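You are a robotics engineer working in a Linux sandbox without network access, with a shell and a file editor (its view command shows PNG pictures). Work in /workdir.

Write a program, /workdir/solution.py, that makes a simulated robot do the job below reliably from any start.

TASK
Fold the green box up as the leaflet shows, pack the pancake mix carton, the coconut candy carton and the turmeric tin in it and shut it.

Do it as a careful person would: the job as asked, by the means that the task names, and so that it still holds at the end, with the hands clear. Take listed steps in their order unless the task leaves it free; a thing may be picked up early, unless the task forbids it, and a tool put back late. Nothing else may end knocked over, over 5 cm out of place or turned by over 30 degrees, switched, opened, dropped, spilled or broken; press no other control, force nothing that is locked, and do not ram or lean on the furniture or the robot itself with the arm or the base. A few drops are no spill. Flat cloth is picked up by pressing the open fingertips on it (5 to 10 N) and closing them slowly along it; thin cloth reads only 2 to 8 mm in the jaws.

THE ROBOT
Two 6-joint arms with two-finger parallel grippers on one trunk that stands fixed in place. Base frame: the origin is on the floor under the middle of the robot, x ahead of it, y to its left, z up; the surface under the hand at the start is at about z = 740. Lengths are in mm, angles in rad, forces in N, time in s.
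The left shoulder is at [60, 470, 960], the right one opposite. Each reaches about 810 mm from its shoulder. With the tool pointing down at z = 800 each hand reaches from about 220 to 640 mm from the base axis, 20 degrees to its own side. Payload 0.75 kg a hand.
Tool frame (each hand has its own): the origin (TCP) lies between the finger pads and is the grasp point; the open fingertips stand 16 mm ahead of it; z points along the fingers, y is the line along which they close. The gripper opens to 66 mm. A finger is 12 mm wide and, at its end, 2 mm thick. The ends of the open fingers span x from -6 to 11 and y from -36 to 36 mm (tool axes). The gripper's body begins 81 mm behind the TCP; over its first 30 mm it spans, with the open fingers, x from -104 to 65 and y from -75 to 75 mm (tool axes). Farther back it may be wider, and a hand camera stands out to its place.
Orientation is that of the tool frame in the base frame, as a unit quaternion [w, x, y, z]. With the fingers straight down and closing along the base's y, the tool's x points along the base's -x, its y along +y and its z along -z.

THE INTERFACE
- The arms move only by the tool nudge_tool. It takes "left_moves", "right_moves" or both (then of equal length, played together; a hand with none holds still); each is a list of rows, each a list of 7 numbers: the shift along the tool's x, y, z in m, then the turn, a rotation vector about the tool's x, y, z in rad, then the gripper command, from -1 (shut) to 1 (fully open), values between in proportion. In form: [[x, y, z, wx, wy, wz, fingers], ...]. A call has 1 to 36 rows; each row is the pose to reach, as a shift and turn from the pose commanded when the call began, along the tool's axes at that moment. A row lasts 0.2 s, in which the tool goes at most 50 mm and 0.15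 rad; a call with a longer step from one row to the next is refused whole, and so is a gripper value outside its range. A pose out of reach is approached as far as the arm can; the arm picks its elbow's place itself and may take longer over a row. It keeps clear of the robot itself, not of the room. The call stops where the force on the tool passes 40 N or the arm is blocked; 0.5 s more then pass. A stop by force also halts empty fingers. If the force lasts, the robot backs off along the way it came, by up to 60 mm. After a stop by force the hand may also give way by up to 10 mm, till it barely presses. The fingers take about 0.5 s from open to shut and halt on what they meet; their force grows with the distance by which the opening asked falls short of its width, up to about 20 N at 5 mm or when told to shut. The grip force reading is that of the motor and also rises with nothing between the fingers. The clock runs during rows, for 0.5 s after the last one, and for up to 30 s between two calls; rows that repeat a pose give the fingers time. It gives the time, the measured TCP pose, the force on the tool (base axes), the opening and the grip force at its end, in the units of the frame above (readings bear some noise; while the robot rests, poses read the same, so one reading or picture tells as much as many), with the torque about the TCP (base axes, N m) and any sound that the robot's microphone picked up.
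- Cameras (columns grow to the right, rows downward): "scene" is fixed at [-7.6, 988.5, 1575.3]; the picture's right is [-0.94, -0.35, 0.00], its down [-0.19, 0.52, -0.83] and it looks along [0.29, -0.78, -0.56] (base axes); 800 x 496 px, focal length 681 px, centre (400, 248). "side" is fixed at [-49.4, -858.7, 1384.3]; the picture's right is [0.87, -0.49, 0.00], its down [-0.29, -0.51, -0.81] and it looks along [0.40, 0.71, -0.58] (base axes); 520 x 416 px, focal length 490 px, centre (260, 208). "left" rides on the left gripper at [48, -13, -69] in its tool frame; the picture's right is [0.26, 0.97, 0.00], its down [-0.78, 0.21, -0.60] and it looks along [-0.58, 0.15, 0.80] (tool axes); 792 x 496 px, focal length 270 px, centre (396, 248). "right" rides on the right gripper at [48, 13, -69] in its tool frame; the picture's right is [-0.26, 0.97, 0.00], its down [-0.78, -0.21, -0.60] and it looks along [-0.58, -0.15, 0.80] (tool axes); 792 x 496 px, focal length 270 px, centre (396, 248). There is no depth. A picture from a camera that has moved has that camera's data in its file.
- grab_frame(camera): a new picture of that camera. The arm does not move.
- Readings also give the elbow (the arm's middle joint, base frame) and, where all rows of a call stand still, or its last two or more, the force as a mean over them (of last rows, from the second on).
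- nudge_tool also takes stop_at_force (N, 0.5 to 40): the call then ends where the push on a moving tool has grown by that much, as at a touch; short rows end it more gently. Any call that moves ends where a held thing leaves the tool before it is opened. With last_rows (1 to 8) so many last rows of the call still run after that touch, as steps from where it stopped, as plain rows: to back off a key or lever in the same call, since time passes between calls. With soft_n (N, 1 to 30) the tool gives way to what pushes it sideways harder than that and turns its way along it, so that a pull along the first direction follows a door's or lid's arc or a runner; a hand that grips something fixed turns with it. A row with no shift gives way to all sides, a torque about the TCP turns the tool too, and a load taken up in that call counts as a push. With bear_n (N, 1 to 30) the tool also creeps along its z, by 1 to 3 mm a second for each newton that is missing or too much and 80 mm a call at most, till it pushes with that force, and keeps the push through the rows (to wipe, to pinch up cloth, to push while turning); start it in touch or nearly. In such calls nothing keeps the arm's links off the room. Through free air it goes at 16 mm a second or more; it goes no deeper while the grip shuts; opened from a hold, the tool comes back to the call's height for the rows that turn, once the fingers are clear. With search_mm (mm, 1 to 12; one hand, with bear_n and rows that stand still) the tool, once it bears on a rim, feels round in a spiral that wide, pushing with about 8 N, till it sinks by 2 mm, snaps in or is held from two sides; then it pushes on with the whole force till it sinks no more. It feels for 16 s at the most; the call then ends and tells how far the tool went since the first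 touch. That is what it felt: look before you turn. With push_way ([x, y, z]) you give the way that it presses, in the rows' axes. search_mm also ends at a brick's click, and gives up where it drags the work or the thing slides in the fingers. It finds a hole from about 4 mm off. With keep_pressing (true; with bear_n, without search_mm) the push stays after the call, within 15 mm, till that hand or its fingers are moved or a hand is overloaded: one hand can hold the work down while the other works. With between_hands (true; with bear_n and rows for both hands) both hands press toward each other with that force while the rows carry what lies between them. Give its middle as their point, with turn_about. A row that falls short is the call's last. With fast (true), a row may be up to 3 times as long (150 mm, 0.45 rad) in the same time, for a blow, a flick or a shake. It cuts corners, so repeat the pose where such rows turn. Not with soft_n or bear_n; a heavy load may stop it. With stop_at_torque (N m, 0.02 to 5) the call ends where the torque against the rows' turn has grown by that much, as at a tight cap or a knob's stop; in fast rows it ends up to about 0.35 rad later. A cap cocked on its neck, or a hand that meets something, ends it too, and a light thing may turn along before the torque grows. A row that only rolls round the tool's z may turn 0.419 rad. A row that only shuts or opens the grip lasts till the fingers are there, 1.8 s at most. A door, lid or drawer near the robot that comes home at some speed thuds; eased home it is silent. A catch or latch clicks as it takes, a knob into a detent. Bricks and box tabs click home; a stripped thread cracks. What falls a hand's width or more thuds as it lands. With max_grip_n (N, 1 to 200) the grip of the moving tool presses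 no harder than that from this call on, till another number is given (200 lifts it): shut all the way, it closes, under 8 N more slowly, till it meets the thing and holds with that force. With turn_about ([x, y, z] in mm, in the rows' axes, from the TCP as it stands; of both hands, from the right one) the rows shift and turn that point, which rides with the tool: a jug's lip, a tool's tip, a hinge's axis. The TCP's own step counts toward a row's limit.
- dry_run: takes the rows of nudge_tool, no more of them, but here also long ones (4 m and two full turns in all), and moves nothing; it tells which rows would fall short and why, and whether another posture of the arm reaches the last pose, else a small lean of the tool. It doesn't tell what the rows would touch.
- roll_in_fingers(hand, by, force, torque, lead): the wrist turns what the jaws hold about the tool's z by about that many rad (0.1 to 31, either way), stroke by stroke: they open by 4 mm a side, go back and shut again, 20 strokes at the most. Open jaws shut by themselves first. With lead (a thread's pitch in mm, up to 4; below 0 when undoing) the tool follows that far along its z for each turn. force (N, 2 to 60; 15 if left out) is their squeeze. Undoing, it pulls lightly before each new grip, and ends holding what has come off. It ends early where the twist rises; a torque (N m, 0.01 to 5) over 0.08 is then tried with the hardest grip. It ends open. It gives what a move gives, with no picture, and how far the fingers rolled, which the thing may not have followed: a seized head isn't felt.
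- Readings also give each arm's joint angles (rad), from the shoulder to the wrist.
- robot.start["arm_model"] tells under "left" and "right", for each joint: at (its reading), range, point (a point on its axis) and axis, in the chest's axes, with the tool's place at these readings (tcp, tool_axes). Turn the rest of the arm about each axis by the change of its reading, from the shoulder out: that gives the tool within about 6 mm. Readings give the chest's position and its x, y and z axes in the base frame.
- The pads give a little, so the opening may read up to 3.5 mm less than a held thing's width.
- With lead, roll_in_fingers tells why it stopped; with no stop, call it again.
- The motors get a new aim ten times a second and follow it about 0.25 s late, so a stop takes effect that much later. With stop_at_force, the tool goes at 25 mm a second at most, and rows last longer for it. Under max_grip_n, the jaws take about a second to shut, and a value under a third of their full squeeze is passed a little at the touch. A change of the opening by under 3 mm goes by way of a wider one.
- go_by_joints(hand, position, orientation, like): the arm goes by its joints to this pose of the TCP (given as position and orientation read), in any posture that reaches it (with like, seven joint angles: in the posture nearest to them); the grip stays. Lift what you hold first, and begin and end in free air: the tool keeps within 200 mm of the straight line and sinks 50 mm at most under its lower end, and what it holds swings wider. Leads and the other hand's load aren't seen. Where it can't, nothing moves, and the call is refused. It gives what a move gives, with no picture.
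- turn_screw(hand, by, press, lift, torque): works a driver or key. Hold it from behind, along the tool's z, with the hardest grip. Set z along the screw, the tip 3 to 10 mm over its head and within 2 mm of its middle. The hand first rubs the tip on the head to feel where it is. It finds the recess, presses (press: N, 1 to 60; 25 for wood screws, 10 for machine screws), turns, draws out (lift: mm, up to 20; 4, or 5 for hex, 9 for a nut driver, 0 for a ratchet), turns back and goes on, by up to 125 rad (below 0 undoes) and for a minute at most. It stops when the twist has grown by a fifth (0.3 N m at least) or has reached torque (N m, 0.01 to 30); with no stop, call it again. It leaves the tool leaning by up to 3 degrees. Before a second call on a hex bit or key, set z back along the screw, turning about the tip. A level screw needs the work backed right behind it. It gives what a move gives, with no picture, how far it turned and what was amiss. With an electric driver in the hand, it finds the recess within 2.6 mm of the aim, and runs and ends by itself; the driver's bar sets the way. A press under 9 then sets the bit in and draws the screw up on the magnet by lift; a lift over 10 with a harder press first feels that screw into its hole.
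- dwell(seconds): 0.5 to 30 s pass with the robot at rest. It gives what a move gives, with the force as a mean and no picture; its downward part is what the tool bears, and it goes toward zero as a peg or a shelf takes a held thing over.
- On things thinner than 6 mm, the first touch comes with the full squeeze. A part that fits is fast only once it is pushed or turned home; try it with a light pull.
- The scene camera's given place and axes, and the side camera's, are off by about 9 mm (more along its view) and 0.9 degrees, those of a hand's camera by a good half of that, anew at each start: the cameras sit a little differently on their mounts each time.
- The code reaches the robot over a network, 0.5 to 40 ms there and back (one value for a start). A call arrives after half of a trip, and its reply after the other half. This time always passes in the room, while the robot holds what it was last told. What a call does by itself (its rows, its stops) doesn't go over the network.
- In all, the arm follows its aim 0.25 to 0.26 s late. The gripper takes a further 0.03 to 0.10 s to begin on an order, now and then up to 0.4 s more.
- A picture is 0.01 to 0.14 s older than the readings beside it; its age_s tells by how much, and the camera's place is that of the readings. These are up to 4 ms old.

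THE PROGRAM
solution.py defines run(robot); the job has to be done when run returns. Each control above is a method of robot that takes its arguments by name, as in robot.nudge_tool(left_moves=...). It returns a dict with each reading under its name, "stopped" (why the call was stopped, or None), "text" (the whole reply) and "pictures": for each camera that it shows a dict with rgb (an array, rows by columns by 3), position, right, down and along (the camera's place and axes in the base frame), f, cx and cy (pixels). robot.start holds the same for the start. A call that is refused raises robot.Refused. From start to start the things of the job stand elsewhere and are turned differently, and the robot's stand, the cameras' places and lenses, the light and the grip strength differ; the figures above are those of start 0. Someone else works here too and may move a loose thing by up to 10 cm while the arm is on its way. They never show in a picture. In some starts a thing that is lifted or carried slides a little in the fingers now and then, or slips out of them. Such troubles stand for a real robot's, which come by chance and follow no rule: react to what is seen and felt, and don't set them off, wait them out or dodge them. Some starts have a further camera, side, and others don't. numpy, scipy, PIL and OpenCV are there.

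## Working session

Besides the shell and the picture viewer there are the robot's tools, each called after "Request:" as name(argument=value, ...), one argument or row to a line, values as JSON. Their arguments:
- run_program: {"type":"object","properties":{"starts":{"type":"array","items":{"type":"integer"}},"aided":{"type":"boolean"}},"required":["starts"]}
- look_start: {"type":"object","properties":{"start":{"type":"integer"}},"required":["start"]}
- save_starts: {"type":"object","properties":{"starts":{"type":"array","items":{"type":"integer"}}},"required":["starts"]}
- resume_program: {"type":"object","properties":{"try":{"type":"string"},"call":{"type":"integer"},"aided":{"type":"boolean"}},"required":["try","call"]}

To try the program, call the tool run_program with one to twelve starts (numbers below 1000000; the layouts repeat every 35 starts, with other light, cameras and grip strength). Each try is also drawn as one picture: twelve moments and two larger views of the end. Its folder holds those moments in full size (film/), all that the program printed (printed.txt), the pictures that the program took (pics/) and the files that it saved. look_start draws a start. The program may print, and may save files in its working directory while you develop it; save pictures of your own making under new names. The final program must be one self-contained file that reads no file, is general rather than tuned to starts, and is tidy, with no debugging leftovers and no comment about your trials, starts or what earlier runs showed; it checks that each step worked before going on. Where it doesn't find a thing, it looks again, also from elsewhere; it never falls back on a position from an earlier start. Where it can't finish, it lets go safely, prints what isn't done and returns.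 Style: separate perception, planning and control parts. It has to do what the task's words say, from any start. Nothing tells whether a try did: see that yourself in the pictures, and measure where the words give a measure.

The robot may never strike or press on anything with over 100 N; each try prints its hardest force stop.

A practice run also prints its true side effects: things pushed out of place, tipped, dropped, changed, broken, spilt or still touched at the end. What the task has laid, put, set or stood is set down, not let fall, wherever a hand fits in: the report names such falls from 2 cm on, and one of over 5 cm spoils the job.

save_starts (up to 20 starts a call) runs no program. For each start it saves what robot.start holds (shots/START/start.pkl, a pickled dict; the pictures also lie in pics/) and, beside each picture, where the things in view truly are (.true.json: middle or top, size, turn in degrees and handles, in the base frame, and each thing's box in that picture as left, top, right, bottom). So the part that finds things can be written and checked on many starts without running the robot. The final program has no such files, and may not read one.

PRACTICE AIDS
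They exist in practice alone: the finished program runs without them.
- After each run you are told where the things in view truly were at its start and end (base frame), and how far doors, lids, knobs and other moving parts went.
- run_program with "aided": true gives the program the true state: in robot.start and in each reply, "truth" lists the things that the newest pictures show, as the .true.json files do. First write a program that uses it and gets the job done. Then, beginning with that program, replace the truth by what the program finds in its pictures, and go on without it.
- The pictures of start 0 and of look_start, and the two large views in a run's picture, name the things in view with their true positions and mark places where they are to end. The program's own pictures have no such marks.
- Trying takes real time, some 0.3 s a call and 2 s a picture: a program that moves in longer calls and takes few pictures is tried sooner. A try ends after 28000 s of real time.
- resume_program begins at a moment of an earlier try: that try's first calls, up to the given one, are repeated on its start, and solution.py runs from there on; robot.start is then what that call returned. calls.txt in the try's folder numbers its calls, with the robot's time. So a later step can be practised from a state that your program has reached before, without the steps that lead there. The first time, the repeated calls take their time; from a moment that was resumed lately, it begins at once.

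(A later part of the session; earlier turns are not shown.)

```bash
cd /workdir && ls -la . src dev tools && ls runs
```

```text
.:
total 116
drwxr-xr-x 10 agent agent  4096 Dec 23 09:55 .
drwxr-xr-x 22 root  root   4096 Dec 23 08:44 ..
drwxr-xr-x  3 agent agent  4096 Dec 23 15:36 dev
drwxr-xr-x  2 agent agent  4096 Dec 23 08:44 pics
drwxr-xr-x 39 agent agent  4096 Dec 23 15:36 runs
drwxr-xr-x 37 agent agent  4096 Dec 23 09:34 shots
-rw-r--r--  1 agent agent 65816 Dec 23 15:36 solution.py
drwxr-xr-x  3 agent agent  4096 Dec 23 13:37 src
drwxr-xr-x  3 agent agent  4096 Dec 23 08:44 start0
drwxr-xr-x  3 agent agent  4096 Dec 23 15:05 tmp
drwxr-xr-x  2 agent agent  4096 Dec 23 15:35 tools

dev:
total 92
drwxr-xr-x  3 agent agent 4096 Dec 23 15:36 .
drwxr-xr-x 10 agent agent 4096 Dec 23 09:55 ..
drwxr-xr-x  2 agent agent 4096 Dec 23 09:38 __pycache__
-rw-r--r--  1 agent agent 6189 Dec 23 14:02 common_dev.py
-rw-r--r--  1 agent agent  662 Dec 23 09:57 e1.py
-rw-r--r--  1 agent agent  382 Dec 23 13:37 e10.py
-rw-r--r--  1 agent agent 1768 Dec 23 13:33 e11.py
-rw-r--r--  1 agent agent 2047 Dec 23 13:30 e12.py
-rw-r--r--  1 agent agent   91 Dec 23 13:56 e13.py
-rw-r--r--  1 agent agent  293 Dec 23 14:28 e14.py
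-rw-r--r--  1 agent agent  551 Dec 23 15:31 e15.py
-rw-r--r--  1 agent agent  648 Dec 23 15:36 e16.py
-rw-r--r--  1 agent agent 1725 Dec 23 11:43 e2.py
-rw-r--r--  1 agent agent 1228 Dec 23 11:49 e3.py
-rw-r--r--  1 agent agent 1525 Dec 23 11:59 e4.py
-rw-r--r--  1 agent agent 1655 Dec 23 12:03 e5.py
-rw-r--r--  1 agent agent 3122 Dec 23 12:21 e6.py
-rw-r--r--  1 agent agent 1438 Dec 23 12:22 e7.py
-rw-r--r--  1 agent agent 4383 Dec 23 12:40 e8.py
-rw-r--r--  1 agent agent 3813 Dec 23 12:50 e9.py
-rw-r--r--  1 agent agent  476 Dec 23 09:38 lib0.py

src:
total 80
drwxr-xr-x  3 agent agent  4096 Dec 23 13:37 .
drwxr-xr-x 10 agent agent  4096 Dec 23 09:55 ..
drwxr-xr-x  2 agent agent  4096 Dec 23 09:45 __pycache__
-rw-r--r--  1 agent agent 10732 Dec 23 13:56 a_model.py
-rw-r--r--  1 agent agent  9237 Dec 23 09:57 b_perception.py
-rw-r--r--  1 agent agent 15311 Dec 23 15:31 c_planning.py
-rw-r--r--  1 agent agent 10386 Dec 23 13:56 d_control.py
-rw-r--r--  1 agent agent 13313 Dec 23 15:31 e_job.py

tools:
total 88
drwxr-xr-x  2 agent agent 4096 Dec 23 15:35 .
drwxr-xr-x 10 agent agent 4096 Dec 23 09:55 ..
-rwxr-xr-x  1 agent agent  123 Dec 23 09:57 build.sh
-rw-r--r--  1 agent agent  637 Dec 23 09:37 common.py
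-rw-r--r--  1 agent agent 4359 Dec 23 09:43 fitflat.py
-rw-r--r--  1 agent agent  943 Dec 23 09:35 geom.py
-rw-r--r--  1 agent agent  375 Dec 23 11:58 k1.py
-rw-r--r--  1 agent agent 1131 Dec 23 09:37 kin.py
-rw-r--r--  1 agent agent 2890 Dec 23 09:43 kinfit.py
-rw-r--r--  1 agent agent 1585 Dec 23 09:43 kinfit2.py
-rw-r--r--  1 agent agent   87 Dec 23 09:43 lag.py
-rw-r--r--  1 agent agent 1073 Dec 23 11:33 layout.py
-rw-r--r--  1 agent agent 2269 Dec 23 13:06 mock.py
-rw-r--r--  1 agent agent 1063 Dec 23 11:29 port.py
-rw-r--r--  1 agent agent  629 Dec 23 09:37 rect.py
-rw-r--r--  1 agent agent  754 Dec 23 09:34 summ.py
-rw-r--r--  1 agent agent  514 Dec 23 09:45 t1.py
-rw-r--r--  1 agent agent  510 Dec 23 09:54 t2.py
-rw-r--r--  1 agent agent  479 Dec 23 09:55 t3.py
-rw-r--r--  1 agent agent 1201 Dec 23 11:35 t4.py
-rw-r--r--  1 agent agent  822 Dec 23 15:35 trace.py
003_start9
004_start0
005_start12
006_start12
007_start12
008_start12
009_start12
010_start12
011_start12
012_start12
013_start12
014_start12
015_start12
016_start12
017_start12
018_start12
019_start12
020_start12
021_start12
022_start12
023_start12
024_start12
025_start12
026_start12
027_start12
028_start12
029_start12
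030_start12
031_start12
032_start12
033_start12
034_start12
035_start12
036_start12
037_start12
038_start12
039_start12
```

```bash
cd /workdir && cat src/a_model.py src/b_perception.py
```

```text
"""Fold a mailer box with two arms, pack three goods in it and shut it."""
from itertools import product

import cv2
import numpy as np
from scipy.ndimage import map_coordinates
from scipy.optimize import least_squares
from scipy.spatial.distance import cdist
from scipy.spatial.transform import Rotation

# =====================================================================================
# MODELS: rigid motions, the arms and the card. Lengths in mm, angles in rad.
# =====================================================================================

HANDS = ("left", "right")
TABLE_Z = 740.0
X, Y, Z = np.eye(3)
rad = np.radians


class Failed(Exception):
    """A step did not work and could not be put right."""


class Stopped(Failed):
    """The robot ended a move early."""


def unit(v):
    v = np.asarray(v, float)
    return v / np.linalg.norm(v)


def turn(vector):
    """Rotation matrix of a rotation vector."""
    return cv2.Rodrigues(np.asarray(vector, float))[0]


def turn_vector(matrix):
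    return Rotation.from_matrix(matrix).as_rotvec()


def pose(position=(0, 0, 0), rotation=None):
    T = np.eye(4)
    T[:3, 3] = position
    if rotation is not None:
        T[:3, :3] = rotation
    return T


def inverse(T):
    return pose(-T[:3, :3].T @ T[:3, 3], T[:3, :3].T)


def apply(T, points):
    return np.asarray(points, float) @ T[:3, :3].T + T[:3, 3]


def about(point, vector):
    """The motion that turns by a rotation vector about a point."""
    R = turn(vector)
    return pose(np.asarray(point, float) - R @ point, R)


def on_table(x, y, yaw):
    return pose((x, y, TABLE_Z), turn(Z * yaw))


def yaw_of(T):
    return np.arctan2(T[1, 0], T[0, 0])


def wrap(angle):
    return (angle + np.pi) % (2 * np.pi) - np.pi


def blend(A, B, share):
    """The pose that lies this share of the way from A to B."""
    R = A[:3, :3] @ turn(share * turn_vector(A[:3, :3].T @ B[:3, :3]))
    return pose(A[:3, 3] + share * (B[:3, 3] - A[:3, 3]), R)


def apart(A, B):
    """Distance and angle between two poses."""
    cosine = (np.trace(A[:3, :3].T @ B[:3, :3]) - 1) / 2
    return np.linalg.norm(A[:3, 3] - B[:3, 3]), np.arccos(np.clip(cosine, -1, 1))


def other(hand):
    return "right" if hand == "left" else "left"


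class Arm:
    """Kinematics of one arm. Its six joints leave out the reading that never changes."""

    JOINTS = [0, 1, 3, 4, 5, 6]
    ELBOW, FOREARM, HAND = np.array([59.55, 0.0, 300.0]), 300.0, 199.8

    def __init__(self, hand, start):
        model = start["arm_model"][hand]
        self.side = 1.0 if hand == "left" else -1.0
        self.shoulder = np.array(model["point"][1]) + np.round(start["chest position"])
        self.limits = np.array(model["range"])[self.JOINTS]

    def links(self, q):
        """Elbow, wrist, the joints' axes and the tool's pose."""
        R, axes, turned = np.eye(3), [], []
        for angle, axis in zip(q, (-self.side * Z, Y, Y, -self.side * Z, Y, -self.side * Z)):
            axes.append(R @ axis)
            R = R @ turn(axis * angle)
            turned.append(R)
        elbow = self.shoulder + turned[1] @ self.ELBOW
        wrist = elbow + self.FOREARM * turned[2][:, 2]
        return elbow, wrist, np.array(axes), pose(wrist + self.HAND * R[:, 2], R)

    def tool(self, q):
        return self.links(q)[3]

    def joints(self, T, near=None):
        """Joint angles for a tool pose with the elbow up, or None where there are none."""
        d = T[:3, 3] - self.HAND * T[:3, 2] - self.shoulder
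        upper, span = np.linalg.norm(self.ELBOW), np.linalg.norm(d)
        if not 120.0 < span < upper + self.FOREARM - 0.5:
            return None
        offset = np.arctan2(self.ELBOW[0], self.ELBOW[2])
        bend = np.arccos((span**2 - upper**2 - self.FOREARM**2) / (2 * upper * self.FOREARM))
        rise = np.arctan2(self.FOREARM * np.sin(bend), upper + self.FOREARM * np.cos(bend))
        heading = np.arctan2(d[1], d[0])
        shoulder = np.arctan2(np.hypot(d[0], d[1]), d[2]) - rise - offset
        W = (turn(Z * heading) @ turn(Y * (shoulder + bend + offset))).T @ T[:3, :3]
        roll, pitch, spin = (np.arctan2(W[1, 2], W[0, 2]), np.arccos(np.clip(W[2, 2], -1, 1)),
                             np.arctan2(W[2, 1], -W[2, 0]))
        s = -self.side
        options = [np.array([s * heading, shoulder, bend + offset, s * wrap(roll + flip), sign * pitch,
                             s * wrap(spin + flip)]) for flip, sign in ((0, 1), (np.pi, -1))]
        q = options[0] if near is None else min(options, key=lambda o: abs(o[3] - near[3]))
        return q if np.all((q > self.limits[:, 0] + 0.01) & (q < self.limits[:, 1] - 0.01)) else None

    def levers(self, q, point):
        """How fast a point that rides on the tool moves with each joint, one row a joint."""
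        elbow, wrist, axes, _ = self.links(q)
        return np.cross(axes, point - np.array([self.shoulder, self.shoulder, elbow, wrist, wrist, wrist]))

    def weight_torques(self, q):
        """Roughly what the arm's own weight asks of each joint, in N m."""
        elbow, wrist, axes, T = self.links(q)
        masses = ((1, 0.3 * self.shoulder + 0.7 * elbow, 0.79), (3, 0.38 * elbow + 0.62 * wrist, 0.73),
                  (5, apply(T, (-10.0, 0.0, -117.0)), 0.72))
        pivots = (self.shoulder, self.shoulder, elbow, wrist, wrist, wrist)
        torques = np.zeros(6)
        for link, centre, mass in masses:
            for j in range(1, link + 1):
                arm = centre - pivots[j]
                torques[j] += 0.00981 * mass * (axes[j][1] * arm[0] - axes[j][0] * arm[1])
        return torques


class Calibration:
    """How a hand and its camera truly lie, given the arm's joint readings.

    The values are six joint offsets, six sags per N m of weight, and the camera's shift and turn
    on its mount.
    """

    SPREAD = np.r_[[0.03] * 6, 1e-5, 0.002, 0.004, 0.015, 0.015, 1e-5, [4.0] * 3, [0.008] * 3]

    def __init__(self, arm):
        self.arm = arm
        self.values = np.zeros(18)
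        right, along = unit((0.2567 * arm.side, 0.9665, 0.0)), unit((-0.5774, 0.1533 * arm.side, 0.8019))
        down = unit(np.cross(along, right))
        self.mount = pose((47.8, -12.6 * arm.side, -69.4), np.array([np.cross(down, along), down, along]).T)

    def error(self, q):
        return self.values[:6] + self.values[6:12] * self.arm.weight_torques(q)

    def tool(self, q):
        return self.arm.tool(q + self.error(q))

    def camera_in_tool(self):
        return pose(self.mount[:3, 3] + self.values[12:15], turn(self.values[15:]) @ self.mount[:3, :3])

    def joints(self, T, near=None):
        """The readings at which the tool truly has this pose."""
        q = self.arm.joints(T, near)
        return None if q is None else q - self.error(q)


# The blank lies flat in the box's frame: origin under the middle of its floor, y toward the lid.
CARD = 2.9
HALF_WIDTH, HALF_DEPTH, WALL = 91.5, 96.6, 53.0
EAR_HINGE, WING_HINGE = 93.3, 87.0
TOP_HINGE, INNER_HINGE, LID_HINGE, FLAP_HINGE = -149.5, -156.3, 149.6, 332.5


class Panel:
    """One stiff piece of the blank, with the crease that joins it to its parent."""

    def __init__(self, parent, pivot, outward, outline):
        self.parent = parent
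        self.pivot = np.array([*pivot, CARD / 2])
        self.outward = np.array([*outward, 0.0])
        self.axis = np.cross(self.outward, Z)
        corners = np.array(outline, float)
        following = np.roll(corners, -1, axis=0)
        if np.sum(corners[:, 0] * following[:, 1] - corners[:, 1] * following[:, 0]) < 0:
            corners = corners[::-1]
        self.corners = np.c_[corners, np.zeros(len(corners))]
        points, normals = [], []
        for a, b in zip(self.corners, np.roll(self.corners, -1, axis=0)):
            for step in np.arange(3.0, np.linalg.norm(b - a) - 2.9, 5.0):
                points.append(a + step * unit(b - a))
                normals.append(np.cross(unit(b - a), Z))
        self.edge_points, self.edge_normals = np.array(points), np.array(normals)


def make_panels():
    def both(half):
        return half + [(-x, y) for x, y in reversed(half)]

    panels = {
        "floor": Panel(None, (0, 0), (0, 1), both([(HALF_WIDTH, -HALF_DEPTH), (HALF_WIDTH, HALF_DEPTH)])),
        "front": Panel("floor", (0, -HALF_DEPTH), (0, -1), both([(91.5, -HALF_DEPTH), (91.5, TOP_HINGE)])),
        "top": Panel("front", (0, TOP_HINGE), (0, -1), both([(89.3, TOP_HINGE), (89.3, INNER_HINGE)])),
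        "inner": Panel("top", (0, INNER_HINGE), (0, -1), both(
            [(89.2, INNER_HINGE), (86.4, -207.3), (68, -207.3), (66, -210.3), (35, -210.3), (33, -207.3)])),
        "back": Panel("floor", (0, HALF_DEPTH), (0, 1), both([(89.5, HALF_DEPTH), (89.5, LID_HINGE)])),
        "lid": Panel("back", (0, LID_HINGE), (0, 1), both([(WING_HINGE, LID_HINGE), (WING_HINGE, FLAP_HINGE)])),
        "flap": Panel("lid", (0, FLAP_HINGE), (0, 1), both([(82.2, FLAP_HINGE), (70, 377)])),
    }
    for s, name in ((1, "near"), (-1, "far")):
        def mirrored(outline, sy=1):
            return [(s * x, sy * y) for x, y in outline]

        ear = [(94.0, EAR_HINGE), (143, EAR_HINGE), (143, 133.3), (133.6, 152.4), (94.0, 152.4)]
        panels[name + " side"] = Panel("floor", (s * HALF_WIDTH, 0), (s, 0), mirrored(
            [(HALF_WIDTH, -EAR_HINGE), (144.9, -EAR_HINGE), (144.9, EAR_HINGE), (HALF_WIDTH, EAR_HINGE)]))
        panels[name + " front ear"] = Panel(name + " side", (s * 118.7, -EAR_HINGE), (0, -1), mirrored(ear, -1))
        panels[name + " back ear"] = Panel(name + " side", (s * 118.7, EAR_HINGE), (0, 1), mirrored(ear))
        panels[name + " wing"] = Panel("lid", (s * WING_HINGE, 241.0), (s, 0), mirrored(
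            [(WING_HINGE, 153.3), (101, 162), (113.5, 175.7), (121.8, 188.5), (129, 202.5), (129, 308.7),
             (WING_HINGE, 325.8)]))
    return panels


PANELS = make_panels()


class Box:
    """Where the box lies and how far each crease is folded, from 0 when flat."""

    def __init__(self, place, angles=None):
        self.place = place
        self.angles = dict.fromkeys(PANELS, 0.0) | (angles or {})

    def folded(self, angles):
        return Box(self.place, self.angles | angles)

    def frames(self):
        """For each panel, the motion from the flat blank's frame to the room."""
        frames = {}
        for name, panel in PANELS.items():
            before = frames[panel.parent] if panel.parent else self.place
            frames[name] = before @ about(panel.pivot, panel.axis * self.angles[name])
        return frames

    @staticmethod
    def hangs_on(name, crease):
        while name and name != crease:
            name = PANELS[name].parent
        return name is not None


# =====================================================================================
# PERCEPTION
# =====================================================================================

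class View:
    """One picture. A hand's picture knows the joint readings that it was taken at."""

    def __init__(self, picture, calibration=None, q=None):
        self.calibration, self.q = calibration, q
        self.f, self.centre = picture["f"], np.array([picture["cx"], picture["cy"]]) - 0.5
        self.given = pose(picture["position"], np.array([picture[k] for k in ("right", "down", "along")]).T)
        self.rgb = np.asarray(picture["rgb"])
        smooth = cv2.GaussianBlur(self.rgb.astype(np.float32), (0, 0), 0.7) + 3
        self.red = smooth[..., 0]
        self.bright = smooth.max(axis=2)
        self.greenness = np.log(smooth[..., 1] / smooth[..., 0])
        self.yellowness = np.log(smooth[..., 1] / smooth[..., 2])
        self.slack = np.zeros(6)
        self.update()

    def update(self):
        """Work the camera's pose out anew from the calibration and this picture's own slack."""
        if self.calibration:
            q = self.q + self.calibration.error(self.q) + self.slack
            self.camera = self.calibration.arm.tool(q) @ self.calibration.camera_in_tool()
        else:
            self.camera = pose(self.given[:3, 3] + self.slack[:3], turn(self.slack[3:]) @ self.given[:3, :3])

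    def slack_spread(self):
        return np.array([.002, .002, .003, .004, .004, .005]) if self.calibration else np.r_[[8.0] * 3, [0.012] * 3]

    def slack_twists(self):
        """How each slack value moves the camera, as rows of a turn and a shift of the origin."""
        if not self.calibration:
            return np.array([np.r_[0, 0, 0, e] for e in np.eye(3)]
                            + [np.r_[e, np.cross(self.camera[:3, 3], e)] for e in np.eye(3)])
        arm = self.calibration.arm
        elbow, wrist, axes, _ = arm.links(self.q + self.calibration.error(self.q))
        return np.c_[axes, np.cross([arm.shoulder, arm.shoulder, elbow, wrist, wrist, wrist], axes)]

    def calibration_twists(self):
        joints = self.slack_twists()
        axes = self.calibration.tool(self.q)[:3, :3].T
        return np.vstack([joints, joints * self.calibration.arm.weight_torques(self.q)[:, None],
                          np.c_[np.zeros((3, 3)), axes], np.c_[axes, np.cross(self.camera[:3, 3], axes)]])

    def local(self, points):
        return (np.asarray(points, float) - self.camera[:3, 3]) @ self.camera[:3, :3]

    def project(self, points):
        p = self.local(points)
        return self.centre + self.f * p[..., :2] / np.maximum(p[..., 2:], 5.0)

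    def on_plane(self, pixels, z):
        rays = np.c_[(np.asarray(pixels, float) - self.centre) / self.f, np.ones(len(pixels))] @ self.camera[:3, :3].T
        return self.camera[:3, 3] + rays * ((z - self.camera[2, 3]) / np.minimum(rays[:, 2:], -1e-3))

    @staticmethod
    def sample(image, pixels):
        return map_coordinates(image, [pixels[..., 1], pixels[..., 0]], order=1, cval=np.nan)

    def fill(self, mask, corners, value=1):
        """Draw a flat polygon into a mask, cut off where it passes behind the camera."""
        p, kept = self.local(corners), []
        for a, b in zip(p, np.roll(p, -1, axis=0)):
            if a[2] > 10:
                kept.append(a)
            if (a[2] > 10) != (b[2] > 10):
                kept.append(a + (b - a) * (10 - a[2]) / (b[2] - a[2]))
        if len(kept) > 2:
            kept = np.array(kept)
            pixels = self.centre + self.f * kept[:, :2] / kept[:, 2:]
            cv2.fillPoly(mask, [np.round(pixels * 8).astype(np.int32)], value, shift=3)

    def silhouette(self, box):
        mask = np.zeros(self.red.shape, np.uint8)
        for name, frame in box.frames().items():
            self.fill(mask, apply(frame, PANELS[name].corners + Z * CARD / 2))
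        return mask


def find_edges(view, box, reach):
    """Match the box's outline with steps from green to table within reach pixels of it.

    Gives the outline's points, their panels, the normals in the picture and the offsets along them.
    """
    names = list(PANELS)
    frames = box.frames()
    low = np.vstack([apply(frames[n], PANELS[n].edge_points) for n in names])
    normal = np.vstack([PANELS[n].edge_normals @ frames[n][:3, :3].T for n in names])
    up = np.vstack([np.tile(frames[n][:3, 2], (len(PANELS[n].edge_points), 1)) for n in names])
    owner = np.concatenate([[i] * len(PANELS[n].edge_points) for i, n in enumerate(names)])
    along = view.project(low + np.cross(up, normal)) - view.project(low)
    across = np.c_[along[:, 1], -along[:, 0]] / (np.linalg.norm(along, axis=1, keepdims=True) + 1e-9)
    across *= np.sign(np.sum(across * (view.project(low + normal) - view.project(low)), axis=1))[:, None]
    outer = np.sum(across * (view.project(low + CARD * up) - view.project(low)), axis=1) > 0
    points = low + CARD * up * outer[:, None]
    pixels = view.project(points)
    covered = view.silhouette(box).astype(np.float32)
    keep = (view.local(points)[:, 2] > 40) & (view.sample(covered, pixels + 2.5 * across) < 0.3)
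    keep &= view.sample(covered, pixels + 5 * across) < 0.3
    points, owner, across, pixels = points[keep], owner[keep], across[keep], pixels[keep]
    steps = np.arange(-reach - 3, reach + 3.01, 0.5)
    line = pixels[:, None] + steps[None, :, None] * across[:, None]
    red, green, yellow = (view.sample(image, line) for image in (view.red, view.greenness, view.yellowness))
    fitting = (green[:, :-12] > 0.15) & (green[:, 12:] < 0.05) & (yellow[:, 12:] > 0.2)
    rise = np.nan_to_num(np.where(fitting, red[:, 7:-5] - red[:, 5:-7], 0))
    best = np.clip((rise * (1 - 0.4 * np.abs(steps[6:-6]) / reach)).argmax(axis=1), 1, rise.shape[1] - 2)
    a, b, c = (rise[np.arange(len(best)), best + k] for k in (-1, 0, 1))
    found = (a > 0) & (c > 0) & (b > 5)
    offset = steps[6:-6][best] + np.clip(0.25 * (a - c) / np.minimum(a - 2 * b + c, -1e-6), -0.5, 0.5)
    return points[found], owner[found], across[found], offset[found]


def fit_box(views, guess, creases=None, shift=5.0, reaches=(12, 8, 5, 3, 3), calibrations=()):
    """Fit the box's place, the given creases (name: spread) and calibrations to the pictures.

    Gives the box, the number of outline points that agree, and how uncertain each crease stays.
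    """
    creases = creases or {}
    first_own = 3 + len(creases)
    first_slack = first_own + 18 * len(calibrations)
    spread = np.concatenate([[shift, shift, shift / 150], list(creases.values())]
                            + [c.SPREAD for c in calibrations] + [v.slack_spread() for v in views])
    x = np.concatenate([np.zeros(first_own)] + [c.values for c in calibrations] + [v.slack for v in views])
    moved = np.array([[Box.hangs_on(name, crease) for crease in creases] for name in PANELS], bool)
    box = guess
    for reach in reaches:
        frames, rows, offsets = box.frames(), [], []
        own = [np.r_[0, 0, 0, X], np.r_[0, 0, 0, Y], np.r_[Z, np.cross(box.place[:3, 3], Z)]]
        for name in creases:
            axis = frames[name][:3, :3] @ PANELS[name].axis
            own.append(np.r_[axis, np.cross(apply(frames[name], PANELS[name].pivot), axis)])
        for i, view in enumerate(views):
            view.update()
            points, owner, across, offset = find_edges(view, box, reach)
            p = view.local(points)
            pull = (np.c_[across, -np.sum(across * p[:, :2], axis=1) / p[:, 2]] * view.f / p[:, 2:]) @ view.camera[:3, :3].T
            wrench = np.c_[np.cross(points, pull), pull]
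            J = np.zeros((len(points), len(x)))
            J[:, :first_own] = wrench @ np.array(own).T
            J[:, 3:first_own] *= moved[owner]
            if view.calibration in calibrations:
                k = first_own + 18 * calibrations.index(view.calibration)
                J[:, k:k + 18] = -wrench @ view.calibration_twists().T
            J[:, first_slack + 6 * i:first_slack + 6 * i + 6] = -wrench @ view.slack_twists().T
            rows.append(J)
            offsets.append(offset)
        J, offset = np.vstack(rows), np.concatenate(offsets)
        step = np.zeros(len(x))
        for scale in np.array([0.5, 0.3, 0.2, 0.15]) * reach:
            weight = 1 / (1 + ((offset - J @ step) / scale) ** 2) / max(1.5, scale) ** 2
            information = J.T @ (J * weight[:, None]) + np.diag(spread**-2.0)
            step = np.linalg.solve(information, J.T @ (weight * offset) - x / spread**2)
        x = x + step
        place = on_table(*(guess.place[:2, 3] + x[:2]), yaw_of(guess.place) + x[2])
        box = Box(place, guess.angles | {n: guess.angles[n] + x[3 + k] for k, n in enumerate(creases)})
        for k, calibration in enumerate(calibrations):
            calibration.values = x[first_own + 18 * k:first_own + 18 * k + 18]
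        for i, view in enumerate(views):
            view.slack = x[first_slack + 6 * i:first_slack + 6 * i + 6]
            view.update()
    doubt = np.sqrt(np.diag(np.linalg.inv(information)))
    agreeing = int(np.sum(np.abs(offset - J @ step) < 1.0))
    return box, agreeing, dict(zip(["x", "y", "yaw", *creases], doubt))
```

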